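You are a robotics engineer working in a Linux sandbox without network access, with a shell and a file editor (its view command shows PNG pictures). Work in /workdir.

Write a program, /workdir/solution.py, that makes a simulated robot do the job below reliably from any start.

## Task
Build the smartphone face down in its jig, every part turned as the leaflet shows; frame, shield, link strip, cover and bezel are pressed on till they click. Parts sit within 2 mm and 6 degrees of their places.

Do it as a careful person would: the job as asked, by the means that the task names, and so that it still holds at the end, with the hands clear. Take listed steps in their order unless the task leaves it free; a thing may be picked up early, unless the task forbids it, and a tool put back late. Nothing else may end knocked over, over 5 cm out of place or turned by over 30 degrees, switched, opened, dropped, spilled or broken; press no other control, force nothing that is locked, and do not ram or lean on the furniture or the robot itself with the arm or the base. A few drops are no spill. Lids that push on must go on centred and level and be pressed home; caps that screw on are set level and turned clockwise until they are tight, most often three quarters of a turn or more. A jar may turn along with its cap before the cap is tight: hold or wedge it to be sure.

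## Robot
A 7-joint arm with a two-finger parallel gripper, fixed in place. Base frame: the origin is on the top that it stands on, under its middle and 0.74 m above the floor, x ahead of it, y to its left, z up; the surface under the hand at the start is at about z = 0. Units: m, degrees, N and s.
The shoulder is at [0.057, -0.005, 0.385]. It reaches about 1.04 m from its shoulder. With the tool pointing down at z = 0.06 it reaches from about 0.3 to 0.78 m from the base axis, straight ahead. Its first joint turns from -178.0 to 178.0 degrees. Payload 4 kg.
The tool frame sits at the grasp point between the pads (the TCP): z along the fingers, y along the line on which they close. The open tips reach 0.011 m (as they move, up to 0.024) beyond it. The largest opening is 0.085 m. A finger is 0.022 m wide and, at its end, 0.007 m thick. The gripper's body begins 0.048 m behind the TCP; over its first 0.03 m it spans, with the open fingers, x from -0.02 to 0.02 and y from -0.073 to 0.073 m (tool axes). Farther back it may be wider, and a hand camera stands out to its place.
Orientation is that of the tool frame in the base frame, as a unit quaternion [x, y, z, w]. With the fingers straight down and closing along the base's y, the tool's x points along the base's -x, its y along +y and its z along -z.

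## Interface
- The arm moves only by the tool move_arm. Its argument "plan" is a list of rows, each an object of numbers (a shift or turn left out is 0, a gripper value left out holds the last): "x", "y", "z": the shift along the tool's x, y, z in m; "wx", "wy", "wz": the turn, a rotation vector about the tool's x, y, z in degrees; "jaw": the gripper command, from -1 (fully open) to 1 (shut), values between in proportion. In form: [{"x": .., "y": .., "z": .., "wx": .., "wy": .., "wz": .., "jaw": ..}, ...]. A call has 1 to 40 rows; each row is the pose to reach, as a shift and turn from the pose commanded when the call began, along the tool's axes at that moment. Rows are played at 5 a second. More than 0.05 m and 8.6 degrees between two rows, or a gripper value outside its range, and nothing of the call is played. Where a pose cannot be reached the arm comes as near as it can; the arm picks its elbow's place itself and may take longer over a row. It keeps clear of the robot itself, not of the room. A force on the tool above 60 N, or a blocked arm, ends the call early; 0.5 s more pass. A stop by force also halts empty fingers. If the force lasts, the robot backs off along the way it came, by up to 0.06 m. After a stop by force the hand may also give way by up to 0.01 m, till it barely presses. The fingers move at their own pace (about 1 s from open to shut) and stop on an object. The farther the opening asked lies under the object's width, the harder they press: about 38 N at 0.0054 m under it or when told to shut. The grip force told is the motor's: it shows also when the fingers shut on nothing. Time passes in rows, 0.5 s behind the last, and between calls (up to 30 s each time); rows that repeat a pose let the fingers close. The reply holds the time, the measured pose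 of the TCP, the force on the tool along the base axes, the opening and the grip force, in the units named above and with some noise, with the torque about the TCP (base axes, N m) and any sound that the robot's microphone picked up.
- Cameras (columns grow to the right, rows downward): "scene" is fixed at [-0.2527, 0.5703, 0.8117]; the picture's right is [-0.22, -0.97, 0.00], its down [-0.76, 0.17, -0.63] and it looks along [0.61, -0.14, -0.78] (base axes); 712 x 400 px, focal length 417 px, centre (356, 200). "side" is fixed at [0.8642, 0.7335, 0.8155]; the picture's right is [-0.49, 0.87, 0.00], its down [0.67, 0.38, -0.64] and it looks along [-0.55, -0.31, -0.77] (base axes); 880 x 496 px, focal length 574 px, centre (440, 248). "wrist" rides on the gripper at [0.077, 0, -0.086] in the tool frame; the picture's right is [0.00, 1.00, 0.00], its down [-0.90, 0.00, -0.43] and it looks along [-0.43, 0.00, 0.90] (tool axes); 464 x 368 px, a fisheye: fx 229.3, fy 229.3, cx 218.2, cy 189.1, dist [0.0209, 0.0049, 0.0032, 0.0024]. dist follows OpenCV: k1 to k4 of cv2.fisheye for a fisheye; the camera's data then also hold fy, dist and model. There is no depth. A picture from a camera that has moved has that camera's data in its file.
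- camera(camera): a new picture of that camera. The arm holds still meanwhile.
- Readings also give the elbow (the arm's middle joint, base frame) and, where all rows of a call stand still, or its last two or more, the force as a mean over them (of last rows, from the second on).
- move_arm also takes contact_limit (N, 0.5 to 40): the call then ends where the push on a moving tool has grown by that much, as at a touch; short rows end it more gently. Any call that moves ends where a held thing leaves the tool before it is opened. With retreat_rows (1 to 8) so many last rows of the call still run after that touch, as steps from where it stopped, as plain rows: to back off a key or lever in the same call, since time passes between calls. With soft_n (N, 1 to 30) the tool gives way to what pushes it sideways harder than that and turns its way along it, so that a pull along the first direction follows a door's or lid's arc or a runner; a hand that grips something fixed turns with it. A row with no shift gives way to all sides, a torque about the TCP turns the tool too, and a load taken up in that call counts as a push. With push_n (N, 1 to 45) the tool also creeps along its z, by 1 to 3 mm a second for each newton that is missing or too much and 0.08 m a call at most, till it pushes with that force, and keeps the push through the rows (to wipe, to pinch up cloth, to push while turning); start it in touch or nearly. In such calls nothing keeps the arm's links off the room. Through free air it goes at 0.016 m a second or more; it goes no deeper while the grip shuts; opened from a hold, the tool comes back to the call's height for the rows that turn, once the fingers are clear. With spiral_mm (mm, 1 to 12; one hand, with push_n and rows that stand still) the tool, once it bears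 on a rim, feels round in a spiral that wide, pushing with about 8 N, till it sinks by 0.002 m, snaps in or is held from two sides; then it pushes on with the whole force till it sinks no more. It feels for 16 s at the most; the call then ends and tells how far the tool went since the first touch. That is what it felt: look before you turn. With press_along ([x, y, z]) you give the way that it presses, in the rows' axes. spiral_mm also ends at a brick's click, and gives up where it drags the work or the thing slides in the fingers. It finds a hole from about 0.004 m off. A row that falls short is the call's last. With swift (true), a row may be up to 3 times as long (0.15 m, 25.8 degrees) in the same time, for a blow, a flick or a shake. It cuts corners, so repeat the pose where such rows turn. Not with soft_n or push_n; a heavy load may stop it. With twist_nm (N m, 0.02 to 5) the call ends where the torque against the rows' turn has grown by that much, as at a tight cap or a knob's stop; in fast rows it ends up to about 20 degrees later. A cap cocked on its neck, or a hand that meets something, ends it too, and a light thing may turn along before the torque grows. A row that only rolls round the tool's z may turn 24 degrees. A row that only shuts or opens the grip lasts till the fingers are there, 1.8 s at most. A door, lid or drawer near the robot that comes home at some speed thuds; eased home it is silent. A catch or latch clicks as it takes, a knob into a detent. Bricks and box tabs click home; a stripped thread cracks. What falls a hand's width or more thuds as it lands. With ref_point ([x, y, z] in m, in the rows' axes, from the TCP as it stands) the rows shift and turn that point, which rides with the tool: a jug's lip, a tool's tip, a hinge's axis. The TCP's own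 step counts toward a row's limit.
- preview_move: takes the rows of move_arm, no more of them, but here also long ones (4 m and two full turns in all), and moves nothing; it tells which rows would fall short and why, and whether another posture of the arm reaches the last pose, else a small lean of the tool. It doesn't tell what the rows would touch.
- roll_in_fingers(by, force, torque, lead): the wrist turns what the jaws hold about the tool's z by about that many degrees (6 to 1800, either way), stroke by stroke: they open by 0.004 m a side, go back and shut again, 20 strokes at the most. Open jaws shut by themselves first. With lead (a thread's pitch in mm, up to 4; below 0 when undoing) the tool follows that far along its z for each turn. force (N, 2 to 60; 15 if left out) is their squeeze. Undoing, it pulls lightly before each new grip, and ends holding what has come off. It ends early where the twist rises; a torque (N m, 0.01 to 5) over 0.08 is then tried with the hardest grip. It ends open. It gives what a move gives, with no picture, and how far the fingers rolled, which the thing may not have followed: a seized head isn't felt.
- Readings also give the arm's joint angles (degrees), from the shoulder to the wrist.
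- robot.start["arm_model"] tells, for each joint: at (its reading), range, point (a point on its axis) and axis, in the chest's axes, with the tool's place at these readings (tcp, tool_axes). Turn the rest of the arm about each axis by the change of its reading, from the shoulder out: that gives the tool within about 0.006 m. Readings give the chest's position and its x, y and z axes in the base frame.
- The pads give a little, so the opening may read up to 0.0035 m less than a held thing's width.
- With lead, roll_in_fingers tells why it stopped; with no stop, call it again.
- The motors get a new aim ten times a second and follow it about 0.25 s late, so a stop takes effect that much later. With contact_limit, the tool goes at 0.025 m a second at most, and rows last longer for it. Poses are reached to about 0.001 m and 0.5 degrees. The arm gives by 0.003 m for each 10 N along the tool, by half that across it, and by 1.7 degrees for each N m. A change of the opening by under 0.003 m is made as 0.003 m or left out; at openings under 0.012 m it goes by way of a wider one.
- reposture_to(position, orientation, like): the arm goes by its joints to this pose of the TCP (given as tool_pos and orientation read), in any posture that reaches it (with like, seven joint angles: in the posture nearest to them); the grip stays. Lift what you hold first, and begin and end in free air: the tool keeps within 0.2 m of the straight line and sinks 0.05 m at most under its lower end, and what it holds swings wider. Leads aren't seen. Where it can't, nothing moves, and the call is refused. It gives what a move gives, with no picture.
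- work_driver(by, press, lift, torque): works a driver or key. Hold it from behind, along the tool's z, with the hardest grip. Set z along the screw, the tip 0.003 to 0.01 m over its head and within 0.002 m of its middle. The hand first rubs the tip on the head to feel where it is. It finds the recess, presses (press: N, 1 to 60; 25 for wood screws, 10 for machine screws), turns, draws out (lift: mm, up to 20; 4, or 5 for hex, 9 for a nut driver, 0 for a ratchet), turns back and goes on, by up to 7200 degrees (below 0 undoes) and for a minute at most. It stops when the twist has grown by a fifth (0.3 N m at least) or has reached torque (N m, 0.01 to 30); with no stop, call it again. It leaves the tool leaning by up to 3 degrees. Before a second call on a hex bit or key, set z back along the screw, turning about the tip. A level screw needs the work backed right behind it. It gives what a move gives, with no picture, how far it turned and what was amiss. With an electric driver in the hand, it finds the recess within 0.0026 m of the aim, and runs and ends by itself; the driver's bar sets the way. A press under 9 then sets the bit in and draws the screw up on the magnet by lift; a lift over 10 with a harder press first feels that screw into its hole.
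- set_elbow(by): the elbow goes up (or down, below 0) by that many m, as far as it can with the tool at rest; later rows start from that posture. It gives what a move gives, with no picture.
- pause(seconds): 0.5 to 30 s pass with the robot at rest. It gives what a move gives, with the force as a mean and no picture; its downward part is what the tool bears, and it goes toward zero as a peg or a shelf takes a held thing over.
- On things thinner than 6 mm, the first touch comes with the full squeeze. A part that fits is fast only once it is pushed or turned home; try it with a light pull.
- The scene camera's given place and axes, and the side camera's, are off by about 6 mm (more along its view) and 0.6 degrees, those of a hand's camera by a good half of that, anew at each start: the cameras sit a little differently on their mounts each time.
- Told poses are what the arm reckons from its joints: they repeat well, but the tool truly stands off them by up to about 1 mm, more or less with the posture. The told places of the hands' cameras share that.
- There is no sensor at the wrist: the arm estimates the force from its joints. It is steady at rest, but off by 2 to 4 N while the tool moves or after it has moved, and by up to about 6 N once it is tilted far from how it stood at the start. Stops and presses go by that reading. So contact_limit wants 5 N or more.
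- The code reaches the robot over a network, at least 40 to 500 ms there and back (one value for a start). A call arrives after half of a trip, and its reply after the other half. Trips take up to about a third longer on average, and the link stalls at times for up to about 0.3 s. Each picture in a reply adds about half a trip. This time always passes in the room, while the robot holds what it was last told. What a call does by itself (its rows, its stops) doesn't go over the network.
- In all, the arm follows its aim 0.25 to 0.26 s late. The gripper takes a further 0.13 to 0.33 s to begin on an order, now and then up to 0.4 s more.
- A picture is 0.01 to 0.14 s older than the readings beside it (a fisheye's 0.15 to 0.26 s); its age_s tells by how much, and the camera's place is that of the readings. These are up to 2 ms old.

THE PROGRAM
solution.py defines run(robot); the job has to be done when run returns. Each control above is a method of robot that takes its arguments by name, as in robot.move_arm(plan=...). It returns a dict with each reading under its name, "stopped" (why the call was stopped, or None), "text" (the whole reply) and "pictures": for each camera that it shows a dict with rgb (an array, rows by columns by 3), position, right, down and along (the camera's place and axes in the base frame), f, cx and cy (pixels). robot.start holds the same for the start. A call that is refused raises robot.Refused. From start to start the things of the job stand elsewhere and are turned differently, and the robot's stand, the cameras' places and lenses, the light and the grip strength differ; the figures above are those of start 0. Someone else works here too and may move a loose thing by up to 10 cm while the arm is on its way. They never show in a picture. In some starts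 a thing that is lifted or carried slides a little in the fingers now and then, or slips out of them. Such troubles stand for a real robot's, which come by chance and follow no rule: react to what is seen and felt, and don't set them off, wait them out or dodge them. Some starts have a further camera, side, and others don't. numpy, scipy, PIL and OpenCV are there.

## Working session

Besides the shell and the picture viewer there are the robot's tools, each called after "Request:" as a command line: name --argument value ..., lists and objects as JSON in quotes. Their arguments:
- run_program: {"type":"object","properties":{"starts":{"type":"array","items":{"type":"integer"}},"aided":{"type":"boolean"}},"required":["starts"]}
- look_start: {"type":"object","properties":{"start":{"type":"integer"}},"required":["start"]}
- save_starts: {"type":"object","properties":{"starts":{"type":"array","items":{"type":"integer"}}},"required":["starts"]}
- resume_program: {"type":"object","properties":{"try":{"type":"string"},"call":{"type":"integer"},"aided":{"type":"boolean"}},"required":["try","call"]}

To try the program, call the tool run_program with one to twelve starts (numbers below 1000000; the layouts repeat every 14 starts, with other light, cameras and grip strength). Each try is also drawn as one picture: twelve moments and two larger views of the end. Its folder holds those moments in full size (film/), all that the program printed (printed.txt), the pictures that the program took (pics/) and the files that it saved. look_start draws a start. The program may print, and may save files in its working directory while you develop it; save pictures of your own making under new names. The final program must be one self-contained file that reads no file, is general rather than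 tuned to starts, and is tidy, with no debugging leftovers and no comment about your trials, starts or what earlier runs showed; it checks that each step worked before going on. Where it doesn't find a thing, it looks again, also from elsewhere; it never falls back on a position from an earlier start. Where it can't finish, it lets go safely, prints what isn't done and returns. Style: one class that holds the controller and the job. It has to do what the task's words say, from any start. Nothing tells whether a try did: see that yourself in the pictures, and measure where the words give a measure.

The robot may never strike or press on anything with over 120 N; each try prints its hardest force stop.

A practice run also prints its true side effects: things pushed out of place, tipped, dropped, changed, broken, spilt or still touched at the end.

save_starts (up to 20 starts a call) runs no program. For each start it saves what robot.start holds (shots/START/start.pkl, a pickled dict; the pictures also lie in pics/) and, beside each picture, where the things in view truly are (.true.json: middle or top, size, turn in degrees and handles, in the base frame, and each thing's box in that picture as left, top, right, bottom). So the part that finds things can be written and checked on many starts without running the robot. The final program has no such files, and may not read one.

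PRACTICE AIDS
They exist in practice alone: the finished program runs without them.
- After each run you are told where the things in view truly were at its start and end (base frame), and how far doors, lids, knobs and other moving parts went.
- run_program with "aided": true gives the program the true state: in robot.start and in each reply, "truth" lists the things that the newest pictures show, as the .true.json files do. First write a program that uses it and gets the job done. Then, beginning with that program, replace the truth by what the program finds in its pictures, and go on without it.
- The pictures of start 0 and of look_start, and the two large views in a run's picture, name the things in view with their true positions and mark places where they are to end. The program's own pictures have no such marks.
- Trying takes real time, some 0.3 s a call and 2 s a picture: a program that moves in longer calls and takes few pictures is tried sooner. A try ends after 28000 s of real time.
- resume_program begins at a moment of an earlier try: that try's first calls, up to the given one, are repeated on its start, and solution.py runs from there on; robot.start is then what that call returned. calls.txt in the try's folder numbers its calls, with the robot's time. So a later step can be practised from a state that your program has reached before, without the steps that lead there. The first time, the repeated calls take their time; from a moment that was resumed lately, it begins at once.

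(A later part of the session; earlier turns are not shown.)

```bash
cd /workdir; cat src/40_find.py
```

```text
    # ------------------------------------------------------------------ getting to know the bench

    def find_jig(self):
        """Finds the jig from afar and confirms it from above."""
        self.glide(self.shifted(self.tool, (0, 0, max(0, .38 - self.tool[2, 3]))))
        for bearing in (None, -50, 0, 50):
            if bearing is not None:
                self.swing(self.pose(self.shoulder + .4 * self.pose(turn=(0, 0, bearing * DEG))[:3, 0]) @ FACE_DOWN)
            found = [guess for view in self.fixed_views() + [self.picture()]
                     for guess in self.candidates('jig', view, (.35, 0), .6, PAD[2], 2)]
            for _, guess in sorted(found, key=lambda guess: -guess[0])[:2]:
                with contextlib.suppress(OutOfReach):
                    view = self.look_at(guess[:3, 3], .47)
                    pose, share = self.sight_jig(view, guess)
                    if share > .4 and self.colour_score('jig', pose, [view]) > .35:
                        return pose
        raise Trouble('the jig is nowhere to be seen')

    def sight_jig(self, view, guess):
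        pose = self.candidates('jig', view, guess[:3, 3], .13, PAD[2], 1)[0][1]
        return self.fit('jig', pose, [view], (20, 20, 10, 2, 2, 10), (10, 8, 6, 4, 3, 2))

    def calibrate(self, jig):
        """Learns from the jig how the hand camera truly sits and how it shows colours."""
        views, sightings = [], []
        first = 2.3 if self.joints[6] > 0 else -2.3
        for distance, side, share in ((.25, 0, 1), (.14, 15, 1), (.14, -15, .33), (.25, 0, -.33), (.14, 15, -.33), (.14, -15, -1)):
            views.append(self.look_at(self.apply(jig, PAD), distance, side, first * share))
            jig = self.level(self.sight_jig(views[-1], jig)[0])
            sightings.append(jig[:3, 3].copy())
        rows = [np.c_[np.eye(3), -self.eye_of(view)[:3, :3]] for view in views] + [np.eye(6)[2], .05 * np.eye(6)[3:]]
        solution = np.linalg.lstsq(np.vstack(rows), np.concatenate(sightings + [np.zeros(4)]), rcond=None)[0]
        jig[:3, 3], self.mount = solution[:3], self.mount @ self.pose(solution[3:])
        jig, _ = self.fit('jig', jig, views, (5, 5, 1, .3, .3, 3), (6, 5, 4, 3, 2), calibrate=True)
        jig[2, 3] = self.feel_height(self.apply(jig, PAD)) - PAD[2]
        jig, share = self.fit('jig', self.level(jig), views, (5, 5, .005, .3, .3, 3), (5, 4, 3, 2, 2), calibrate=True)
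        if share < .55:
            raise Trouble('the views of the jig do not agree')
        margin = np.stack(np.meshgrid((-.042, .042), np.linspace(-.06, .06, 30), .0135), -1).reshape(-1, 3)
        slate = np.median(np.vstack([self.colours_at(view, self.apply(jig, margin)) for view in views]), 0)
        self.balance = self.balance * np.float32(COLOURS['slate'][0] / slate * np.sqrt(slate.mean() / 85))
        label = np.stack(np.meshgrid(np.linspace(-.03, .03, 40), np.linspace(-.079, -.071, 8), .0135), -1).reshape(-1, 3)
        self.poses['jig'] = max((self.level(jig) @ self.pose(turn=(0, 0, turn)) for turn in (0, np.pi)), key=lambda end: sum(
            self.colours_at(view, self.apply(end, label)).mean(1).std() for view in views[::3]))
        self.table = jig[2, 3]

    def colours_at(self, view, points):
        return self.sample(view, self.project(view, points)[0][None])[0]

    def feel_height(self, point):
        """The height at which the shut fingers touch a surface that is seen at a point."""
        self.open_to(0)
        tool = self.pose(point + (0, 0, self.tip_reach(0)), (0, 0, self.yaw_of(self.tool @ FACE_DOWN))) @ FACE_DOWN
        self.travel(tool)
        self.glide(self.shifted(tool, (0, 0, .008)), step=.008)
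        self.glide(self.shifted(tool, (0, 0, -.012)), step=.6 * MM, contact_limit=6)
        touched = self.reply['stopped']
        height = self.tool[2, 3] - self.tip_reach(0)
        self.glide(self.lifted(self.tool), step=.012)
        self.open_to(.085)
        if not touched:
            raise Trouble('the fingers felt nothing where the jig was seen')
        return height

    def fixed_views(self):
        """New pictures from the cameras that stand in the room."""
        return [self.view_of(self.robot.camera(camera=name)['pictures'][name]) for name in self.cameras]

    def survey(self, rows=(-.04,)):
        """Looks over the bench on both sides of the jig."""
        self.overview = []
        for y, x in itertools.product(rows, (0, -.22, -.44, .22, .44)):
            with contextlib.suppress(OutOfReach):
                self.overview.append(self.look_at(self.apply(self.poses['jig'], np.array([x, y, .01])), .27))

    def overview_of(self, pose, radius=.24):
        return [view for view in self.overview if np.linalg.norm((view['middle'] - pose[:3, 3])[:2]) < radius]

    def find_leaflet(self):
        """Finds the leaflet, which leans back behind the jig, by its pale face and the table round its foot."""
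        lean = self.pose(turn=(62 * DEG, 0, 0)) @ self.pose((0, LEAFLET[1], 0))
        face = self.apply(lean, np.stack(np.meshgrid(np.linspace(-.2, .2, 15), (-.14, -.125, -.08), 0), -1).reshape(-1, 3))
        ground = np.array([(x, y, 0) for x in np.linspace(-.2, .2, 15) for y in (-.008, -.02)]
                          + [(a * x, y, 0) for a in (-1, 1) for x in (.22, .235) for y in (0, .01, .02)])
        options = np.array([self.poses['jig'] @ self.pose((x, y, 0), (0, 0, yaw * DEG)) for x, y, yaw in itertools.product(
            np.arange(-.12, .121, .015), np.arange(.11, .3, .01), range(-27, 28, 3))])
        points = np.einsum('nij,pj->npi', options[:, :3, :3], np.r_[face, ground]) + options[:, None, :3, 3]
        score = 0
        for view in self.fixed_views() + self.overview:
            pixels, seen = self.project(view, points)
            rgb = self.sample(view, pixels)
            paleness = self.likeness(rgb, 'white') - self.likeness(rgb, 'table')
            score = score + (seen * paleness) @ np.r_[np.ones(len(face)), -np.ones(len(ground))]
        self.leaflet = options[np.argmax(score)] @ lean

    def find_trays(self):
        """Finds the two blue trays. The small one is known by the parts on its stands."""
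        found = sorted((guess for view in self.overview for guess in self.candidates(
            'large tray', view, view['middle'], .12, .008, 1)), key=lambda guess: -guess[0])
        first = found[0][1]
        second = next((pose for _, pose in found if np.linalg.norm(pose[:3, 3] - first[:3, 3]) > .25), first)
        options = []
        for places in ((first, second), (second, first)):
            for name, pose in zip(TRAYS, places):
                pose[2, 3] = self.table
                self.poses[name] = self.turned_like(name, pose, self.poses['jig'])
                self.track_tray(name, self.overview_of(pose, .3), 15)
            stocked = sum(self.colour_score(name, self.stand_of(name), self.overview_of(self.stand_of(name))) for name in STANDS)
            options.append((stocked, dict(self.poses)))
        self.poses = max(options, key=lambda option: option[0])[1]

    def track_tray(self, name, views, slack):
        """Corrects a tray's pose, which may be off by about slack mm."""
        pose, share = self.fit(name, self.poses[name], views, (slack, slack, .01, .01, .01, slack / 2),
                               (14, 12, 9, 6, 4, 3, 2) if slack > 5 else (6, 4, 3, 2), self.occluders(name, self.poses[name]))
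        if slack > 5 or share > .4:
            self.poses[name] = pose

    # ------------------------------------------------------------------ what lies where

    def rests_on(self, name, base):
        """Whether a thing is the base, or has been fitted onto it directly or through others."""
        return name == base or name in self.fitted and self.rests_on(self.seats[name][0], base)

    def place(self, name, pose):
        """Notes a thing's pose, and moves along what has been fitted onto it."""
        moved = pose @ np.linalg.inv(self.poses[name])
        for other in self.poses:
            if self.rests_on(other, name):
                self.poses[other] = moved @ self.poses[other]

    def seat_of(self, name):
        base, place = self.seats[name]
        return self.poses[base] @ self.pose(np.array(place) * MM)

    def stand_of(self, name):
        return self.poses['small tray'] @ self.pose(np.r_[STANDS[name][:2], 11] * MM)

    def top_of(self, name, pose):
        return self.apply(pose, np.array([0, 0, self.models[name]['points'][:, 2].mean()]))

    def underside(self, name, pose, margin=0.0):
        """Points all over a part's underside, and as far beyond its edges as the margin says."""
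        sides = [np.linspace(-half, half, int(half / .002) + 4) for half in self.models[name]['size'][:2] / 2 + margin]
        return self.apply(pose, np.stack(np.meshgrid(*sides, 0), -1).reshape(-1, 3))

    def turned_like(self, name, pose, reference):
        """Of the turns in which a thing looks the same, the one nearest to a reference."""
        step = 2 * np.pi / SYMMETRY.get(name, 1)
        return pose @ self.pose(turn=(0, 0, step * round((self.yaw_of(reference) - self.yaw_of(pose)) / step)))

    def headroom(self, points, *without):
        """How far points lie above the table and, for the lower ones, above the things on it, each along its own up."""
        room = points[:, 2] - self.table
        low = np.flatnonzero(room < room.min() + .045)
        points = points[low]
        least, most = points.min(0), points.max(0)
        for name, pose in self.poses.items():
            model = self.models[name]
            near = (np.maximum(least - pose[:3, 3], pose[:3, 3] - most)[:2] < .71 * model['size'].max()).all()
            if near and not any(self.rests_on(name, other) for other in without):
                local = (points - pose[:3, 3]) @ pose[:3, :3]
                over = (abs(local[:, :2]) < model['size'][:2] / 2).all(1)
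                if over.any():
                    tops = np.append(model['shape'][:, 5], -1)[self.top_plate(model, local[over, :2])]
                    room[low[over]] = np.minimum(room[low[over]], local[over, 2] - tops)
        return room

    def rested(self, name, pose, view=None):
        """Where a part would come to rest if it sank through a pose, straight down or along a view's line of sight."""
        way = self.eye_of(view)[:3, 3] - self.top_of(name, pose) if view else np.array([0, 0, 1])
        for height in np.arange(.044, -MM, -2 * MM):
            lowered = self.shifted(pose, way / way[2] * (self.table + height - pose[2, 3]))
            if np.quantile(self.headroom(self.underside(name, lowered, -MM), name), .25) < MM:
                break
        return lowered

    def let_lie(self, name):
        """Notes how a part is likely to lie after it has left the fingers."""
        own = self.poses[name] @ self.models[name]['frame']
        pose, self.models[name] = max(((own @ np.linalg.inv(model['frame']), model) for model in self.attitudes[name]),
                                      key=lambda option: option[0][2, 2])
        self.place(name, self.rested(name, self.level(pose)))

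    def upright(self, name):
        return self.models[name] is self.attitudes[name][0]

    def loose(self, *without):
        return [name for name in PARTS if name in self.poses and name not in self.fitted and name not in without]

    def lying_on(self, name):
        """The loose parts that lie on a part."""
        size, back = self.models[name]['size'], np.linalg.inv(self.poses[name])
        points = {other: self.underside(other, back @ self.poses[other], -MM) for other in self.loose(name)}
        return [other for other, local in points.items()
                if ((abs(local[:, :2]) < size[:2] / 2).all(1) & (local[:, 2] > size[2] / 2)).any()]

    def occluders(self, name, pose):
        """The boxes of the parts that may hide some of a thing at a pose."""
        moved, reach = pose @ np.linalg.inv(self.poses.get(name, pose)), .09 + .6 * self.models[name]['size'].max()
        return [self.boxes_of(other, moved @ self.poses[other] if self.rests_on(other, name) else self.poses[other])
                for other in PARTS if other in self.poses and other not in (name, self.seats.get(name, ('',))[0])
                and (self.rests_on(other, name) or np.linalg.norm((self.poses[other] - pose)[:2, 3]) < reach)]

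    # ------------------------------------------------------------------ finding parts

    def plausibility(self, name, pose):
        """Whether a part could be at a pose, from 0 to 1: not inside other things, which may look like it, nor in the air."""
        model = self.models[name]
        if model['size'].max() > .1:
            return 1.0
        points = self.underside(name, pose @ self.pose((0, 0, min(.75 * model['flank'], 4.5 * MM))), -1.5 * MM)
        room = self.headroom(points, name)
        in_fixed = (self.headroom(points, name, *self.loose()) < 0).mean()
        afloat = room.min() > model['flank'] + .008 and 'cover' in self.poses
        doubt = (1 - .4 * (room < 0).mean()) if self.upright(name) else .75 * (room > 0).mean() ** 3
        lean = self.tilt_of(pose) / ((28 + 22 * abs(model['frame'][2, 2])) * DEG)
        return doubt * (1 - in_fixed) ** 3 * (.4 if afloat else 1) / (1 + lean ** 4)

    def rate(self, name, start, views, spread, reaches):
        """Fits a part to views from a starting pose: (rating from 0 to 1, pose)."""
        pose, share = self.fit(name, start, views, spread, reaches, self.occluders(name, start))
        colours = self.colour_score(name, pose, views, self.occluders(name, pose)) ** (1 if self.upright(name) else 2)
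        return share * colours * self.plausibility(name, pose), pose

    def guesses(self, name, views, stand=False):
        """The poses in which wide views may show a part, best first: (rating, pose)."""
        found = sorted(((score, pose, view) for view in views for score, pose in self.candidates(
            name, view, view['middle'], .16, self.table + .015, 3)), key=lambda guess: -guess[0])
        tries = [(self.stand_of(name), (4, 4, .2, .2, .2, 2), .5)] if stand else []
        tries += [(self.rested(name, pose, view), (8, 8, 5, 8, 8, 10), 0) for _, pose, view in found[:10]]
        rated = []
        for pose, spread, bonus in tries:
            if len(rated) < 6 and all(np.linalg.norm(pose[:2, 3] - other[:2, 3]) > .008 for _, other in rated):
                near = [view for view in views if np.linalg.norm((view['middle'] - pose[:3, 3])[:2]) < .24] or views
                rating, pose = self.rate(name, pose, near, spread, (6, 4, 3, 2, 2))
                rated.append(((rating + .1 * bonus) * (1 + bonus), pose))
        return sorted(rated, key=lambda guess: -guess[0])

    def take_stock(self):
        """Notes where the overview shows each part."""
        for name in sorted(PARTS, key=lambda name: (name == 'cover', -self.models[name]['size'].prod())):
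            self.poses[name] = self.turned_like(name, self.guesses(name, self.overview, name in STANDS)[0][1], self.poses['jig'])

    def search(self, name, views):
        """The places at which wide views may show a part, however it lies, best first."""
        noted, found = self.models[name], []
        for self.models[name] in self.attitudes[name]:
            found += self.guesses(name, views)
            if max(rating for rating, _ in found) > .5:
                break
        self.models[name], places = noted, []
        for rating, pose in sorted(found, key=lambda guess: -guess[0]):
            if rating > .05 and all(np.linalg.norm((pose - other)[:2, 3]) > .02 for other in places):
                places.append(pose)
        return places[:3]

    def refine(self, name, start, views):
        """The fit to close views from a starting pose: (rating, pose). Lying flat is the likelier way."""
        pose, _ = self.fit(name, start, views, (8, 8, 8, 20, 20, 12), (10, 8, 6, 4), self.occluders(name, start))
        rating, pose = self.rate(name, pose, views, (4, 4, 4, 10, 10, 8), (3, 2, 2))
        if self.tilt_of(pose) < 9 * DEG or not self.upright(name):
            favour = 1.05 if self.upright(name) else 1.3
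            flat_rating, flat = self.rate(name, self.level(pose), views, (2, 2, 2, .05, .05, 3), (4, 3, 2, 2))
            if favour * flat_rating > rating:
                return favour * flat_rating, flat
        return rating, pose

    def shows_hollow(self, name, pose, views):
        """Whether a can lies with its open side up: then its inner walls show as a dark line within a bright rim."""
        size = self.models[name]['size']
        inset, along = np.meshgrid(np.arange(-3.5, 3.5, .25) * MM, np.linspace(-.3, .3, 25), indexing='ij')
        depths = []
        for view, axis, side in itertools.product(views, (0, 1), (-1, 1)):
            plan = np.stack([side * (size[axis] / 2 - inset), along * size[1 - axis]][::1 - 2 * axis], -1)
            rgb = self.sample(view, self.project(view, self.apply(pose, np.insert(plan, 2, size[2], -1)))[0])
            red = rgb[..., 0]
            rim = np.maximum.accumulate(red * (red > rgb[..., 1:].max(-1) + 8))
            floor = np.maximum.accumulate(red[::-1])[::-1]
            depths.append((np.maximum(np.minimum(rim, floor) - red, 0).max(0) / red.max(0)).mean())
        self.log('hollow', np.round(depths, 2))
        return np.median(depths) > .03

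    def recognise(self, name, guess, views):
        """The best fit of a part to close views of a place, however it lies: (rating, pose, model)."""
        noted, rated, doubt = self.models[name], [], 1
        point = views[0]['middle']
        for model in self.attitudes[name]:
            self.models[name] = model
            found = [pose for _, pose in self.candidates(name, views[0], point, .035, point[2], 2)]
            for index, start in enumerate([guess] + found[:1] + [self.rested(name, pose, views[0]) for pose in found]):
                if index < 2 or max(entry[0] for entry in rated) < .5:
                    for turn in (0, np.pi / 2) if name == 'shield' else (0,):
                        rating, pose = self.refine(name, start @ self.pose(turn=(0, 0, turn)), views)
                        known = model is noted and not self.upright(name) and np.linalg.norm((pose - guess)[:2, 3]) < .005
                        rated.append((rating * (1.5 if known else doubt), pose, model))
            if self.upright(name):
                doubt = 1 - max(entry[0] for entry in rated)
                if doubt < .6:
                    break
        rating, pose, model = max(rated, key=lambda entry: entry[0])
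        if name == 'shield' and abs(model['frame'][2, 2]) > .5:
            self.models[name] = model
            self.models[name] = model = self.attitudes[name][int(self.shows_hollow(name, pose, views))]
            pose = pose if self.upright(name) else self.refine(name, pose, views)[1]
        self.models[name] = noted
        return rating, pose, model

    def grounded(self, name, pose, views):
        """The pose with its height taken from what the part lies on, where that is near the height that was seen."""
        gap = self.headroom(self.underside(name, pose, -1.5 * MM), name, *self.lying_on(name)).min()
        if abs(gap) > 2 * MM or name in CLICKING and self.distance_to_seat(name, pose) < .005:
            return pose
        return self.fit(name, self.shifted(pose, (0, 0, -gap)), views, (2, 2, .02, .05, .05, 2), (3, 2, 2), self.occluders(name, pose))[0]

    def distance_to_seat(self, name, pose):
        return np.linalg.norm((pose - self.seat_of(name))[:2, 3])

    def inspect(self, name, guess, spin):
        """Looks closely at a place from two sides: (rating, pose, model, views)."""
        point, distance = self.top_of(name, guess), .135 + .2 * max(0, self.models[name]['size'].max() - .03)
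        views = [self.look_at(point, distance, side, spin) for side in (-17, 17)]
        return (*self.recognise(name, guess, views), views)

    def leads(self, name):
        """Where a part may be: where it was last seen, then near there, then anywhere on the bench."""
        yield self.poses[name]
        print(f'looking for the {name}')
        place = self.poses[name][:3, 3]
        with contextlib.suppress(OutOfReach):
            if np.linalg.norm(place - self.poses['jig'][:3, 3]) < .12:
                self.find_phone()
            yield from self.search(name, [self.look_at(place, .24, side) for side in (-12, 12)])
        for rows in ((-.04,), (.06, -.14), (.02, -.22)):
            self.survey(rows)
            for tray in TRAYS:
                self.track_tray(tray, self.overview_of(self.poses[tray], .3), 15)
            yield from self.search(name, self.overview)

    def locate(self, name):
        """Finds a part precisely, and returns the views that show it or what covers it."""
        best = 0, None, None, None
        for count, guess in enumerate(self.leads(name)):
            with contextlib.suppress(OutOfReach):
                found = self.inspect(name, guess, self.likely_spin(name, guess))
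                if found[0] > .15 and np.linalg.norm((found[1] - guess)[:2, 3]) > .015:
                    found = self.inspect(name, found[1], None)
                self.log('RATING', name, round(found[0], 2), fmt(found[1]), fmt(found[2]['frame']) if found[2]['frame'][2, 2] < 1 else '')
                best = max(best, found, key=lambda entry: entry[0])
                if best[0] > min(.36, .42 - .02 * count):
                    break
                if self.lying_on(name) and name not in self.astray:
                    return found[3]
        rating, pose, model, views = best
        if rating < .18:
            raise Stuck(f'the {name} is nowhere to be seen')
        self.models[name] = model
        self.astray.discard(name)
        self.place(name, self.turned_like(name, pose, self.poses['jig']) if self.upright(name) else pose)
        for tray in TRAYS:
            if np.linalg.norm((self.poses[tray] - pose)[:2, 3]) < .17:
                self.track_tray(tray, views, 3)
        self.place(name, self.grounded(name, self.poses[name], views))
        return views

    def likely_spin(self, name, pose):
        """The last joint's angle at which the hand is likely to take a part, so that it can look from there."""
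        plan = self.distance_to_seat(name, pose) > .005 and self.plan_grip(name, pose, self.seat_of(name), ask=False)
        return self.spin_of(pose @ plan['hold']) if plan else None

    def track_phone(self, views):
        """Corrects the poses of the jig and of the large parts that show in it. Returns how well the jig was seen."""
        on_top = ('cover',) if 'cover' in self.fitted else ('frame', 'main board') if 'frame' in self.fitted else ('display',)
        shares = []
        for name in ['jig'] + [name for name in on_top if name in self.fitted]:
            slack = 3 if name == 'jig' or self.seats[name][0] == 'battery' else .5
            pose, share = self.fit(name, self.poses[name], views, (slack, slack, .4 if name == 'jig' else .2, .1, .1, slack),
                                   (6, 4, 3, 2, 2) if slack > 1 else (2, 2, 2), self.occluders(name, self.poses[name]))
            shares.append(share)
            if share > .4:
                self.place(name, self.level(pose))
        return shares[0]

    def find_phone(self):
        """Finds the jig again after it has been moved."""
        view = self.look_at(self.poses['jig'][:3, 3], .35)
        sightings = []
        for name in {'jig', 'display', 'frame', 'cover'} & (self.fitted | {'jig'}):
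            for _, pose in self.candidates(name, view, self.poses['jig'][:3, 3], .13, self.top_of(name, self.poses[name])[2], 2):
                pose = self.shifted(pose, (0, 0, self.table - pose[2, 3]))
                pose = min((pose @ self.pose(turn=(0, 0, turn)) for turn in (0, np.pi)),
                           key=lambda end: np.linalg.norm(self.gap(self.poses['jig'], end)[1]))
                sightings.append(self.fit('jig', pose, [view], (20, 20, .1, .1, .1, 10), (10, 8, 6, 4, 3, 2)))
        pose, share = max(sightings, key=lambda sighting: sighting[1])
        if share > .3:
            self.place('jig', self.level(pose))

    def anchored(self, name, view):
        """The view with its camera's place corrected, so that what a part is set on shows where it is noted."""
        noted, base = dict(self.poses), self.seats[name][0]
        self.track_phone([view])
        moved, self.poses = noted[base] @ np.linalg.inv(self.poses[base]), noted
        return dict(view, mounted=moved @ view['mounted'])

    def misfit(self, name, views):
        """How far a part lies off its seat: sideways (m), in its turn (rad), and upward at its highest corner (m)."""
        self.track_phone(views)
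        views = [self.anchored(name, view) for view in views]
        pose = self.poses[name]
        self.place(name, self.fit(name, pose, views, (2, 2, 2, 5, 5, 5), (3, 2, 2), self.occluders(name, pose))[0])
        between = np.linalg.inv(self.seat_of(name)) @ self.poses[name]
        self.log('MISFIT', name, fmt(between), 'rise', round(self.underside(name, between)[:, 2].max() / MM, 2))
        return abs(between[:2, 3]).max(), abs(self.yaw_of(between)), self.underside(name, between)[:, 2].max()
```

```bash
cd /workdir; cat src/50_plan.py
```

```text
    # ------------------------------------------------------------------ choosing a grip

    @functools.lru_cache(maxsize=64)
    def finger_points(self, width, play, inset=-.3 * MM):
        """Points on the finger tips all the way from holding a width to being play wider, and on the rest of the hand."""
        across = np.arange(-inset, 8 * MM + play / 2, 1.2 * MM)
        reach = self.tip_reach(width + 2 * np.clip(across - 7 * MM, 0, play / 2))
        tips = [(x, side * (width / 2 + y), z) for x in np.linspace(-.0117, .0117, 17) for side in (-1, 1)
                for y, z in zip(across, reach)]
        flanks = [(x, y, z - rise) for x, y, z in tips if abs(x) > .011 for rise in (.003, .007, .012, .018, .026)]
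        return np.r_[tips, flanks, self.hand_points(width + play)[8:]]

    def hold_pose(self, width, turn, offset=0.0, pitch=0.0, roll=0.0):
        """The tool's pose on a part, with the lowest corner of its finger tips level with the part's underside."""
        pose = self.pose(turn=(0, 0, turn)) @ self.pose((offset, 0, 0)) @ FACE_DOWN @ self.pose(turn=(roll, 0, 0))
        pose = pose @ self.pose(turn=(0, pitch, 0)) @ self.pose((.011 * np.clip(pitch / .35, -1, 1), 0, BLUNT - self.tip_reach(width)))
        corners = np.array([(x, y, self.tip_reach(width)) for x in (-.011, .011) for y in (-width / 2, width / 2)])
        return self.shifted(pose, (0, 0, -self.apply(pose, corners)[:, 2].min()))

    @functools.lru_cache(maxsize=None)
    def ways_to_hold(self, width, length):
        """The ways to put the fingers round a plate, plainest first, as arrays:
        the cost, the width held, the pitch, the roll, the pose for taking and the pose once the pads have squared it.
        """
        ways = []
        for quarter, share, pitch, roll in itertools.product(
                range(4), np.linspace(-1, 1, 9), range(-50, 61, 10), (0, -3, 3, -6, 6, -10, 10, -15, 15)):
            across, along = (width, length) if quarter % 2 else (length, width)
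            if across < .061:
                span = max(min(.4 * along, along / 2 - 2.5 * MM), 6 * MM * (abs(pitch) < 20))
                holds = [self.hold_pose(across, quarter * np.pi / 2, share * span, pitch * DEG, lean * DEG) for lean in (roll, 0)]
                cost = share ** 2 * (1 + 10 * span) + max(pitch / 15, -pitch / 12) + abs(roll) / 3
                ways.append((cost, across, pitch * DEG, roll * DEG, *holds))
        return [np.array(column) for column in zip(*sorted(ways, key=lambda way: way[0]))]

    def plan_grip(self, name, pose, seat=None, ask=True):
        """The best way to take a part that lies at a pose and to set it on a seat, if one is given; or None."""
        flank = self.models[name]['flank']
        ways = self.ways_to_hold(*self.models[name]['shape'][0, 2:4])
        ends = np.array([pose @ ways[4]] + ([] if seat is None else [seat @ ways[5]]))
        stretches = np.linalg.norm(self.wrist_of(ends), axis=-1)
        usable = ((stretches > .247) & (stretches < .729) & (ends[..., 2, 2] < -.45) & (abs(ends[..., 2, 1]) < .6)).all(0)
        costs = ways[0] + 60 * np.maximum(0, stretches - .7).sum(0)
        best, failed = dict(cost=np.inf), [hold for other, hold in self.failed_holds if other == name]
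        for index in sorted(np.flatnonzero(usable), key=lambda index: costs[index]):
            cost, (width, pitch, roll, taking, setting) = costs[index], (column[index] for column in ways[1:])
            if cost >= best['cost']:
                break
            top = flank - BLUNT * np.cos(pitch) - width * abs(np.sin(roll))
            lift = -self.headroom(self.apply(pose @ taking, self.finger_points(width, PLAY)), name).min() / pose[2, 2]
            lift, drop = max(lift, top - min(3 * MM + 2 * MM * abs(pitch), flank + .4 * MM)), 0
            if seat is not None and lift < top + .5 * MM:
                needed = -self.headroom(self.apply(seat @ setting, self.finger_points(width, RELEASE, .5 * MM)), name).min()
                if seat[2, 2] > .9:
                    lift = max(lift, min(needed + .3 * MM, max(top - 2 * MM, needed - MM), top - 1.2 * MM))
                drop = max(0, needed - lift * seat[2, 2])
            bite = top - lift
            hold = self.shifted(taking, (0, 0, lift))
            cost += 4 * (1 + len(failed)) * max(0, 1.2 - bite / MM) + max(0, 2 - bite / MM) + drop / MM
            cost += sum(1.5 for earlier in failed if abs(earlier - hold)[:3, :3].max() < .1)
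            if bite < -.5 * MM or drop > 2.6 * MM or cost >= best['cost']:
                continue
            tools = [pose @ hold] + ([] if seat is None else [seat @ self.shifted(setting, (0, 0, lift))])
            tools += [self.lifted(tool) for tool in tools]
            joints = list(itertools.takewhile(lambda found: found is not None, (next(self.postures(tool), None) for tool in tools)))
            if len(joints) == len(tools):
                cost += sum(abs(posture[2]) / 2 + max(0, abs(posture[6]) - 2.8) / 2
                            + (posture[3] > 125 * DEG and abs(posture[4]) > 70 * DEG) for posture in joints)
                cost += .1 * (abs(joints[0][6] - self.joints[6]) + abs(joints[1][6] - joints[0][6]))
                if cost < best['cost'] and (not ask or all(self.reaches(tool) for tool in tools)):
                    best = dict(cost=cost, hold=hold, width=width, bite=bite)
        return best if 'hold' in best else None

    def free_spots(self, name, room=0.0):
        """Poses on the trays' stands where a part would lie firmly with some room round it, nearest first."""
        stands = [self.poses['large tray'] @ self.pose((x, 0, .011)) for x in (0, .046, .092)]
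        stands += [self.stand_of(other) for other in STANDS]
        feet = CORNERS * np.append(self.models[name]['size'][:2] * ((.3, .48) if name == 'cover' else .3) + room, 0)
        spots = [stand @ self.pose(turn=(0, 0, turn)) for stand in stands for turn in np.arange(4) * np.pi / 2]
        return sorted((spot for spot in spots if abs(self.headroom(self.apply(spot, feet), name)).max() < .5 * MM
                       and self.headroom(self.underside(name, spot, 3 * MM + room), name).min() > -.5 * MM),
                      key=lambda spot: np.linalg.norm((spot - self.poses[name])[:2, 3]))

    def plan_move(self, name, spots):
        """The best grip for moving a part to one of some spots, each given with a cost of its own; or None."""
        plans = [(self.plan_grip(name, self.poses[name], spot, ask=False), spot, extra) for spot, extra in spots]
        best = dict(cost=np.inf)
        for cost, spot, extra in sorted(((plan['cost'] + extra, spot, extra) for plan, spot, extra in plans if plan),
                                        key=lambda option: option[0]):
            plan = cost < best['cost'] and self.plan_grip(name, self.poses[name], spot)
            if plan and plan['cost'] + extra < best['cost']:
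                best = dict(plan, spot=spot, cost=plan['cost'] + extra)
        return best if 'spot' in best else None

    def plan_detour(self, name):
        """The best grip for moving a part to a free spot, from which it can go on to its seat; or None."""
        upright, spots = self.upright(name), []
        for spot in self.free_spots(name, 0 if upright else .011)[:12]:
            onward = self.plan_grip(name, spot, self.seat_of(name) if upright else None, ask=False)
            if onward and (upright or np.linalg.norm((spot - self.poses[name])[:2, 3]) > .02):
                spots.append((spot, onward['cost'] + 1))
        return self.plan_move(name, spots)

    def plan_righting(self, name):
        """The best grip for turning a part from its face onto an edge, or from an edge upright, on a free spot; or None.
        A part that is too thin to stand is let go a little higher up, and leaning so far that it topples upright.
        """
        up, thin = self.models[name]['frame'][:3, 2], self.models[name]['size'][2] < 3.5 * MM
        turns = np.radians(TUMBLES[1:]) * (1.25 if thin else 1) if up[2] < -.5 else [np.cross(up, (0, 0, 60 * DEG))]
        spots = []
        for spot, turn in itertools.product(self.free_spots(name, .011)[:12], turns):
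            corners = self.apply(self.pose(turn=turn), self.corners_of(name))
            spot = spot @ self.pose(-np.append(corners.mean(0)[:2], corners[:, 2].min() - .014 * thin), turn)
            spots.append((spot, 2 * np.linalg.norm((spot - self.poses[name])[:2, 3])))
        return self.plan_move(name, spots)

    # ------------------------------------------------------------------ choosing a push

    def awkwardness(self, name, pose):
        """How hard a part would be to pick up at a pose. Where it can't be, the less the arm falls short the better."""
        plan = self.plan_grip(name, pose, ask=False)
        holds = self.ways_to_hold(*self.models[name]['shape'][0, 2:4])[5]
        stretch = np.linalg.norm(self.wrist_of(pose @ holds), axis=1).min()
        cramped = 40 * max(0, .3 - np.linalg.norm((pose[:3, 3] - self.shoulder)[:2]))
        return cramped + (plan['cost'] if plan else 30 + 300 * max(0, stretch - .68))

    def push_poses(self, name, yaw, contact, way):
        """The tool's poses before and after it pushes a point on the side of a part with that yaw along a way,
        with the lower of its two fingers as it leans outward; or None.
        """
        direction, top = way / np.linalg.norm(way), contact[2] + self.models[name]['flank']
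        fingers = self.finger_points(PUSH_OPENING, 0)
        for lean, turn in itertools.product((24, 32, 40), (-np.pi / 2, np.pi / 2)):
            tool = self.pose(turn=self.outward(contact) * lean * DEG) @ self.pose(turn=(0, 0, yaw + turn)) @ FACE_DOWN
            points = self.apply(tool, fingers)
            tool = self.shifted(tool, np.append(contact[:2], top - .007) - points[points[:, 2].argmin()])
            points = self.apply(tool, fingers)
            ahead = ((points[points[:, 2] < top] - contact) @ direction).max()
            path = [self.shifted(tool, share * way - (ahead + 3 * MM * (1 - share)) * direction) for share in (0, .5, 1)]
            lift = max(0, 1.5 * MM - min(self.headroom(self.apply(stop, fingers), name).min() for stop in path))
            path = [self.shifted(stop, (0, 0, lift)) for stop in path[::2]]
            if lift < 4 * MM and all(self.reaches(stop) for stop in path + [self.lifted(path[0])]):
                return path
        return None

    def shoves(self, name, pose):
        """The ways to move a part on from a pose without lifting it: (effort, the pose that it is likely to end in, the action).
        A finger that pulls a tall part toward the arm leans on its edge, and so drags it more than it turns it.
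        """
        width, length, height = self.models[name]['size']
        inward = np.cross((0, 0, -1), self.outward(pose[:3, 3]))
        for share, bearing, turn in itertools.product((.1, .25, .5), range(0, 360, 60), (0, -25, 25) if length < SMALL else (0,)):
            shift = share * max(.025, (width + length) / 2) * self.pose(turn=(0, 0, bearing * DEG))[:3, :3] @ inward
            goal = self.pose(pose[:3, 3] + shift, (0, 0, turn * DEG)) @ self.pose(-pose[:3, 3]) @ pose
            yield 1 + share + abs(turn) / 60, goal, functools.partial(self.slide, name, goal)
        for side, end, distance in itertools.product((-1, 1), (-1, 1), (.01, .02, .031)) if length > .1 else ():
            way = -side * distance * self.level(pose)[:3, 0]
            path = self.push_poses(name, self.yaw_of(pose), self.apply(pose, np.array([side * width / 2, .4 * end * length, 0])), way)
            turning = .2 if way @ inward > 0 and height > .006 else 1
            pivot = np.array([0, -.55 * end * length, 0])
            goal = pose @ self.pose(pivot, (0, 0, turning * side * end * distance / (.95 * length))) @ self.pose(-pivot)
            goal = self.shifted(goal, (1 - turning) * way)
            if path:
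                yield 1, goal, functools.partial(self.push, name, goal, *path)

    def plan_shove(self, name):
        """The first of up to four shoves after which a part is easiest to pick up: (its awkwardness then, the action); or None."""
        sunk = min(0, self.headroom(self.underside(name, self.poses[name], -MM), name).min())
        series, ends = [(0, 0, self.poses[name], None)], []
        for _ in range(4):
            options = []
            for _, spent, pose, first in series:
                for effort, goal, action in self.shoves(name, pose):
                    if all(self.headroom(self.underside(name, stop, -MM), name).min() > sunk - MM for stop in ((pose + goal) / 2, goal)):
                        effort += spent + sum(4 for other, earlier in self.shoved
                                              if other == name and abs(self.apply(earlier - goal, self.corners_of(name))).max() < .004)
                        options.append((self.awkwardness(name, goal) + effort, effort, goal, first or action))
            series = []
            for option in sorted(options, key=lambda option: option[0]):
                if len(series) < 5 and all(abs(self.apply(option[2] - kept[2], self.corners_of(name))).max() > .008 for kept in series):
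                    series.append(option)
            ends += [(total, action) for total, _, _, action in series[:1]]
            if not series or series[0][0] - series[0][1] < AWKWARD:
                break
        return min(ends, key=lambda end: end[0], default=None)
```

```bash
cd /workdir; cat src/60_job.py src/90_run.py; cat e_job.py
```

```text
    # ------------------------------------------------------------------ carrying parts

    def last_look(self, name, views):
        """The pose of the part under the hand. It must be where the earlier views showed it, as far as it is in sight."""
        noted, view = self.poses[name], self.picture()
        bodies = self.occluders(name, noted)
        edges = self.apply(noted, self.models[name]['points'])
        if self.hidden(edges, self.eye_of(view)[:3, 3], bodies + [view['hand']], 2 * MM).mean() > .8:
            return noted
        pose, share = self.fit(name, noted, [view], (4, 4, .02, .05, .05, 4), (6, 4, 3, 2, 2), bodies)
        self.log('last look', fmt(np.linalg.inv(noted) @ pose), share)
        faded = self.colour_score(name, noted, [view], bodies) < .5 * self.colour_score(name, noted, views, bodies)
        if faded or share < .3 or np.linalg.norm((pose - noted)[:3, 3]) > 3 * MM:
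            raise Trouble(f'the {name} is no longer where it was')
        self.place(name, pose)
        return pose

    def take(self, name, plan, views):
        """Grips a part as planned and lifts it."""
        self.log('PLAN', name, fmt(self.poses[name]), 'hold', fmt(plan['hold'] @ FACE_DOWN), *(f'{k} {plan[k]:.4f}' for k in ('cost', 'width', 'bite')))
        width = plan['width']
        self.open_to(width + PLAY)
        self.travel(self.poses[name] @ plan['hold'])
        pose = self.last_look(name, views)
        tool = pose @ plan['hold']
        self.glide(self.shifted(tool, .008 * pose[:3, 2]), step=.012)
        self.glide(tool, step=2 * MM, rest=3, contact_limit=7)
        if not self.reply['stopped']:
            self.settle(tool, .5 * MM, 1)
        self.log('at grip', fmt(np.linalg.inv(tool) @ self.tool))
        squeeze = np.clip(1.2 * MM + 1.3 * plan['bite'], 2 * MM, 3.5 * MM)
        self.open_to(width - squeeze)
        if self.reply['gripper_force'] < 5:
            self.open_to(width + RELEASE)
            self.open_to(width - squeeze - MM)
        self.log('closed', fmt(np.linalg.inv(tool) @ self.tool), self.width, self.reply['gripper_force'], self.force)
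        if abs(self.width - width) > 2 * MM or self.reply['gripper_force'] < 2.5:
            self.open_to(width + PLAY)
            raise Trouble(f'the fingers missed the {name}')
        self.held, self.held_width = name, self.width
        self.grip = self.squared(np.linalg.inv(self.tool) @ pose)
        self.glide(self.shifted(self.aim, (0, 0, .008)), step=.003)
        self.rise()

    def squared(self, grip):
        """A part's pose in the hand once the pads have centred it and laid its sides flat against them."""
        middle = self.pose((0, 0, self.models[self.held]['shape'][0, 5] / 2))
        grip = grip @ middle
        axis = grip[:3, np.argmax(abs(grip[1, :2]))]
        grip[:3, :3] = self.pose(turn=np.cross(axis * np.sign(axis[1]), (0, 1, 0)))[:3, :3] @ grip[:3, :3]
        grip[1, 3] = 0
        return grip @ np.linalg.inv(middle)

    def track_held(self, view):
        """Corrects the held part's pose in the hand from a picture, also after it has slid or swung in the fingers."""
        name = self.held
        crosswise = abs(self.grip[1, 0]) > .7
        spread = (.4, 3, .3, 3, .5, 1) if crosswise else (3, .4, .3, .5, 3, 1)
        tip = self.pose((0, 0, self.tip_reach(self.width)))
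        fits = []
        for swing, slide in itertools.product((0, -10, 10), (0, -4, 4)):
            start = self.tool @ tip @ self.pose((slide * MM, 0, 0), (0, swing * DEG, 0)) @ np.linalg.inv(tip) @ self.grip
            riders = [self.boxes_of(other, start @ np.linalg.inv(self.poses[name]) @ self.poses[other])
                      for other in self.fitted if self.rests_on(other, name)]
            pose, share = self.fit(name, start, [view], spread, (5, 4, 3, 2, 2), riders)
            fits.append((share / (1.3 if swing or slide else 1), pose))
            if fits[0][0] > .5:
                break
        share, pose = max(fits, key=lambda entry: entry[0])
        self.log('   grip', fmt(np.linalg.inv(self.poses[name]) @ pose), round(share, 2), len(fits))
        if share > .2:
            self.grip = np.linalg.inv(self.tool) @ pose
            self.place(name, pose)

    def rub(self, centre, radius):
        """Moves the tool once round a small level circle and back to its centre."""
        angles = np.linspace(0, 2.25 * np.pi, 10)
        self.follow([self.shifted(centre, (radius * np.cos(angle), radius * np.sin(angle), 0)) for angle in angles] + [centre] * 2)

    def set_in(self, name):
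        """Carries the held part to its seat, lines it up by sight, lowers it and lets go."""
        rim = -self.headroom(self.underside(name, self.seat_of(name), 2 * MM), name).min()
        self.travel(self.seat_of(name) @ np.linalg.inv(self.grip))
        for height in (rim + .003, rim + .0015):
            view = self.picture()
            self.track_held(view)
            if self.track_phone([view]) < .3:
                self.find_phone()
                self.travel(self.seat_of(name) @ np.linalg.inv(self.grip))
                self.track_phone([self.picture()])
            tool = self.seat_of(name) @ np.linalg.inv(self.grip)
            drop = max(0, -self.headroom(self.apply(tool, self.finger_points(self.width, RELEASE)), name).min())
            if drop > 4 * MM:
                raise Trouble(f'the {name} has shifted in the fingers')
            self.glide(self.shifted(tool, (0, 0, max(height, drop + MM))), step=.008, rest=2)
        floor = max(drop, HOVER if name in CLICKING else 0)
        self.log('above', 'rim', round(rim / MM, 1), 'drop', round(drop / MM, 1), fmt(np.linalg.inv(self.seat_of(name)) @ self.poses[name]))
        self.settle(self.shifted(tool, (0, 0, max(rim, floor) + .6 * MM)), .3 * MM, 4)
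        for radius in (1.1 * MM, 1.8 * MM, 2.5 * MM, None):
            self.glide(self.shifted(self.aim, (0, 0, tool[2, 3] + floor - .8 * MM - self.aim[2, 3])), step=.7 * MM, rest=3, contact_limit=6)
            self.log('down', fmt(np.linalg.inv(self.seat_of(name)) @ self.poses[name]), self.force)
            if radius is None or rim < floor + MM or self.tool[2, 3] < tool[2, 3] + floor + min(1.3 * MM, (rim - floor) / 2):
                break
            self.rub(self.shifted(tool, (0, 0, self.tool[2, 3] - 1.2 * MM - tool[2, 3])), radius)
            self.glide(self.shifted(self.tool, (0, 0, -.5 * MM)))
        self.release()
        self.place(name, self.seat_of(name))

    def release(self):
        self.held = None
        self.open_to(self.held_width + RELEASE)
        self.glide(self.shifted(self.aim, (0, 0, .008)), step=.003)
        self.rise()

    def set_down(self, spot=None):
        """Puts the held part down gently, on a spot or else right where it is."""
        name = self.held
        if spot is not None:
            self.travel(spot @ np.linalg.inv(self.grip))
            if self.upright(name) and spot[2, 2] > .9:
                self.track_held(self.picture())
            self.glide(self.lifted(spot @ np.linalg.inv(self.grip)))
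        points = np.r_[self.underside(name, self.poses[name]), self.apply(self.poses[name], self.corners_of(name)),
                       self.apply(self.tool, self.finger_points(self.width, RELEASE))]
        fall = self.headroom(points, name).min()
        self.glide(self.shifted(self.aim, (0, 0, min(0, .005 - fall))), step=.008)
        self.glide(self.shifted(self.aim, (0, 0, -.001 - min(fall, .005))), step=MM, rest=2, contact_limit=6)
        self.log('set down', name, fmt(self.poses[name]), round(fall / MM, 1))
        self.release()
        self.let_lie(name)

    def let_go(self):
        """Leaves the hand empty and raised."""
        if self.held:
            name = self.held
            spots = (spot for spot in self.free_spots(name) if self.held and self.reaches(spot @ np.linalg.inv(self.grip)))
            for spot in itertools.islice(spots, 4):
                with contextlib.suppress(Trouble):
                    self.set_down(spot)
        with contextlib.suppress(Trouble):
            if self.held:
                self.set_down()
        with contextlib.suppress(Trouble):
            self.rise()

    # ------------------------------------------------------------------ pushing parts

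    def touch_pose(self, name, opening, move):
        """A pose of the tool with its tips on the middle of a part's top, from which it can make a move."""
        pose, model = self.poses[name], self.models[name]
        height = model['shape'][self.top_plate(model, np.zeros((1, 2)))[0], 5] if name == 'cover' else model['size'][2]
        top = self.pose(self.apply(pose, np.array([0, 0, height])), (0, 0, self.yaw_of(pose)))
        turns = np.arange(0, 360, 15 if opening else 90) * DEG
        options = []
        for turn, pitch in itertools.product(turns, np.array([0, -10, 10, -20, 20, -30, 30, -40, 40, -50, 50]) * DEG):
            tool = top @ self.hold_pose(opening, turn, 0, pitch)
            crowding = max(0, MM - self.headroom(self.apply(tool, self.finger_points(opening, 0)), name).min())
            stretch = max(np.linalg.norm(self.wrist_of(end)) for end in (tool, move @ tool))
            options.append((3 * abs(pitch) + 500 * crowding + 60 * max(0, stretch - .7) + .1 * abs(self.spin_of(tool) - self.joints[6]), tool))
        for _, tool in sorted(options, key=lambda option: option[0]):
            if all(self.reaches(end) for end in (tool, self.lifted(tool), move @ tool)):
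                return tool
        raise OutOfReach(f'the {name} is out of reach')

    def slide(self, name, goal, beyond=0.0, wiggle=0.0):
        """Slides a part toward a pose with the finger tips resting on its top. They go some way beyond, as they slip."""
        pose = self.poses[name]
        self.shoved.append((name, goal))
        shift = (goal - pose)[:3, 3] * (1, 1, 0)
        shift *= 1.2 + beyond / max(np.linalg.norm(shift), .5 * MM)
        turn = 1.2 * self.yaw_of(goal @ np.linalg.inv(pose))
        count = 4 + int(max(np.linalg.norm(shift) / (2.5 * MM), abs(turn) / (2.5 * DEG)))
        moves = [self.pose(pose[:3, 3] + share * shift, (0, 0, share * turn)) @ self.pose(-pose[:3, 3])
                 for share in np.linspace(0, 1, min(count, 40))]
        opening = max(0, min(.04, self.models[name]['size'][:2].min() - .026))
        self.open_to(opening)
        tool = self.touch_pose(name, opening, moves[-1])
        self.log('SLIDE', name, np.round(shift / MM, 1), round(turn / DEG), fmt(tool @ FACE_DOWN))
        self.travel(tool)
        self.glide(self.shifted(tool, (0, 0, .005)), step=.008)
        self.glide(self.shifted(tool, (0, 0, -.005)), step=.5 * MM, contact_limit=5)
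        tool = self.shifted(tool, (0, 0, self.tool[2, 3] - 1.5 * MM - tool[2, 3]))
        self.follow([move @ tool for move in moves])
        self.log('slid', fmt(np.linalg.inv(self.aim) @ self.tool), self.force)
        if wiggle:
            self.rub(self.aim, wiggle)
        self.glide(self.shifted(self.aim, (0, 0, .008)), step=.003)
        self.rise()
        self.place(name, goal)

    def push(self, name, goal, start, finish):
        """Pushes one end of a long part sideways, so that it turns toward a pose."""
        self.log('PUSH', name, fmt(self.poses[name]), '->', fmt(goal), fmt(start @ FACE_DOWN))
        self.shoved.append((name, goal))
        self.open_to(PUSH_OPENING)
        self.travel(start)
        self.glide(self.shifted(start, (0, 0, .012)), step=.008)
        self.glide(start, step=1.5 * MM, rest=2, contact_limit=7)
        if not self.reply['stopped']:
            self.glide(finish, step=2 * MM, rest=2, contact_limit=12)
            self.place(name, goal)
            self.glide(self.shifted(self.aim, .15 * (start - finish)[:3, 3]))
        self.glide(self.shifted(self.aim, -.012 * start[:3, 2]), step=.004)
        self.rise()

    def press(self, name, force):
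        """Presses on the middle of a part with the shut fingers."""
        self.open_to(0)
        tool = self.touch_pose(name, 0, np.eye(4))
        self.travel(tool)
        self.glide(self.shifted(tool, (0, 0, .004)), step=.008)
        self.glide(self.shifted(tool, (0, 0, -.004 - force / 2000)), step=.6 * MM, contact_limit=force)
        self.log('pressed', name, fmt(np.linalg.inv(tool) @ self.tool), self.force)
        self.glide(self.shifted(self.aim, (0, 0, .008)), step=.002)
        self.rise()

    def press_strip(self, force):
        """Presses on the link strip with one finger while the other, on the shield, keeps the main board from tipping."""
        ends = self.apply(self.poses['main board'], np.array([(-10, 6, 7.5), (-3, -41, 7.5)]) * MM)
        way = ends[1] - ends[0]
        opening = np.linalg.norm(way) - .007
        self.open_to(opening)
        tools = [self.pose(ends.mean(0), (0, 0, np.arctan2(way[1], way[0]))) @ self.hold_pose(opening, turn) for turn in (-np.pi / 2, np.pi / 2)]
        tool = min(tools, key=lambda tool: abs(self.spin_of(tool)) + 10 * (not self.reaches(tool)))
        self.travel(tool)
        self.glide(self.shifted(tool, (0, 0, .003)), step=.008, rest=2)
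        snaps, drift = self.snaps, np.zeros(3)
        for depth in np.arange(0, 40, 2) * MM:
            self.glide(self.shifted(tool, drift - (0, 0, depth)), step=1.5 * MM, rest=3)
            error = (tool - self.tool)[:3, 3]
            drift += np.clip(.5 * error * (1, 1, 0), -MM, MM)
            if self.snaps > snaps or self.force[2] > force or error[2] > .009 or self.reply['stopped']:
                break
        self.log('pressed strip', round(depth / MM), np.round(error / MM, 1), self.force, self.snaps - snaps)
        self.glide(self.shifted(tool, (0, 0, .004)), step=3 * MM)
        self.rise()

    # ------------------------------------------------------------------ the job

    def carry(self, name, plan, views):
        """Carries a part to its seat or to the spot that the plan names. The hold counts as failed till that is done."""
        self.failed_holds.append((name, plan['hold']))
        self.take(name, plan, views)
        if 'spot' in plan:
            self.set_down(plan['spot'])
        else:
            self.set_in(name)
        self.failed_holds.pop()

    def move(self, name, plan, views):
        """Carries a part as planned; or slides or pushes it, where it is hard to take."""
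        pose, shove = self.poses[name], None
        hardness = self.awkwardness(name, pose) if not plan or plan['cost'] > AWKWARD else 0
        if not plan or hardness > AWKWARD and sum(other == name for other, _ in self.shoved) < 6:
            shove = self.plan_shove(name)
        self.log('carry', name, plan and round(plan['cost'], 1), 'hardness', round(hardness, 1), 'shove', shove and round(shove[0], 1))
        if shove and (not plan or shove[0] < hardness - 1.5):
            shove[1]()
        elif plan:
            self.carry(name, plan, views)
        else:
            raise Trouble(f'the fingers find no room at the {name}')

    def in_the_way(self, name):
        """The loose parts that lie on a part or on the phone."""
        return [other for other in self.lying_on(name) + self.lying_on('jig') if other != name]

    def bring(self, name, views):
        """Sets a part on its seat, or else does one thing that makes way for that."""
        for other in self.in_the_way(name)[:1]:
            views = self.locate(other)
            if other in self.in_the_way(name):
                self.move(other, self.plan_detour(other), views)
            return
        plan = self.plan_grip(name, self.poses[name], self.seat_of(name)) if self.upright(name) else self.plan_righting(name)
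        if not plan or plan['cost'] > AWKWARD and self.upright(name):
            plan = min(filter(None, (plan, self.plan_detour(name))), key=lambda option: option['cost'], default=None)
        self.move(name, plan, views)

    def sits_well(self, name, views, hovering, slack=1.0):
        """Whether a part lies on its seat, or just over it before it clicks, and not on a wall beside it."""
        aside, turned, raised = self.misfit(name, views)
        return (aside < (1.2 if hovering else 1.5) * MM * slack and turned < (3 if hovering else 4) * DEG * slack
                and aside + raised < 3.3 * MM * slack + HOVER * hovering)

    def mend(self, name, views, attempt):
        """Sets a part in anew, or nudges it toward its seat, more firmly with each attempt."""
        turned = abs(self.yaw_of(np.linalg.inv(self.seat_of(name)) @ self.poses[name]))
        if turned > 15 * DEG or attempt % 3 == 2 or self.seats[name][0] in ('main board', 'battery'):
            plan = self.plan_grip(name, self.poses[name], self.seat_of(name))
            if plan:
                return self.carry(name, plan, views)
        walled = self.seats[name][0] not in ('main board', 'battery')
        self.slide(name, self.seat_of(name), min(1 + 2 * attempt, 6) * MM * walled, 1.2 * MM * walled)

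    def install(self, name):
        """Works on a part till it is seen on its seat and, if it is one that clicks, has been heard to."""
        self.fitted.discard(name)
        snaps, presses, mends = self.snaps, 0, 0
        for _ in range(26):
            try:
                self.open_to(.085)
                for other in sorted(self.astray - {name}):
                    self.locate(other)
                views = self.locate(name)
                waiting = name in CLICKING and self.snaps == snaps
                slack = 1.7 if self.snaps > snaps or self.seats[name][0] == 'battery' else 1 + max(0, mends - 3) / 5
                if not self.upright(name) or self.distance_to_seat(name, self.poses[name]) > .006:
                    self.bring(name, views)
                elif not self.sits_well(name, views, waiting, slack):
                    self.log('MEND', name, mends)
                    mends += 1
                    self.mend(name, views, mends - 1)
                elif waiting and presses < 4:
                    presses += 1
                    if name == 'link strip':
                        self.press_strip(43 + 3 * presses)
                    else:
                        self.press(name, min(40, 25 + 5 * presses))
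                else:
                    if waiting:
                        print(f'no click was heard from the {name}')
                    self.fitted.add(name)
                    return
            except Trouble as trouble:
                print(f'{trouble}; trying again')
                self.let_go()
        raise Stuck(f'the {name} could not be put in its place')

    def check_inside(self):
        """Looks over the parts in the frame before they are covered, and sees to any that has come off its seat."""
        doubtful = []
        with contextlib.suppress(Trouble):
            views = [self.look_at(self.poses['frame'][:3, 3], .15, side) for side in (-17, 17)]
            self.track_phone(views)
            for name in [name for name in PARTS if self.seats[name][0] == 'frame' and name in self.fitted]:
                rating, pose = self.rate(name, self.poses[name], views, (2, 2, 1, 3, 3, 5), (4, 3, 2, 2))
                self.log('CHECK', name, round(rating, 2), fmt(np.linalg.inv(self.seat_of(name)) @ pose))
                if rating < .25 or self.distance_to_seat(name, pose) > 1.7 * MM:
                    doubtful.append(name)
        for name in doubtful:
            self.install(name)

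    def prepare(self):
        """Gets to know the bench."""
        for attempt in range(3):
            try:
                self.calibrate(self.find_jig())
                break
            except Trouble:
                if attempt == 2:
                    raise
        self.survey()
        self.find_leaflet()
        self.find_trays()
        self.take_stock()

    def build(self):
        """Does the whole job, and leaves the hand empty and clear of it."""
        try:
            self.prepare()
            for name, base, place in STEPS:
                self.log('=====', name)
                if name == 'cover':
                    self.check_inside()
                self.seats[name] = base, place
                self.install(name)
            print('the phone is built')
        except (Trouble, Stuck) as trouble:
            print(f'{trouble}; not done: {", ".join(name for name in PARTS if name not in self.fitted)}')
        self.let_go()
        with contextlib.suppress(Trouble):
            self.open_to(.085)
            self.climb(.12)


def run(robot):
    PhoneBuilder(robot).build()
def run(robot):
    b=Dev.make(robot,STATE)
    try:
        if STATE is not None:
            global STEPS
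            i=next(i for i,s in enumerate(STEPS) if s[0] not in b.fitted and b.seats[s[0]]==s[1:]); STEPS=STEPS[i:]; b.prepare=lambda:None
        b.build()
    except Exception: print(traceback.format_exc()[-700:])
```

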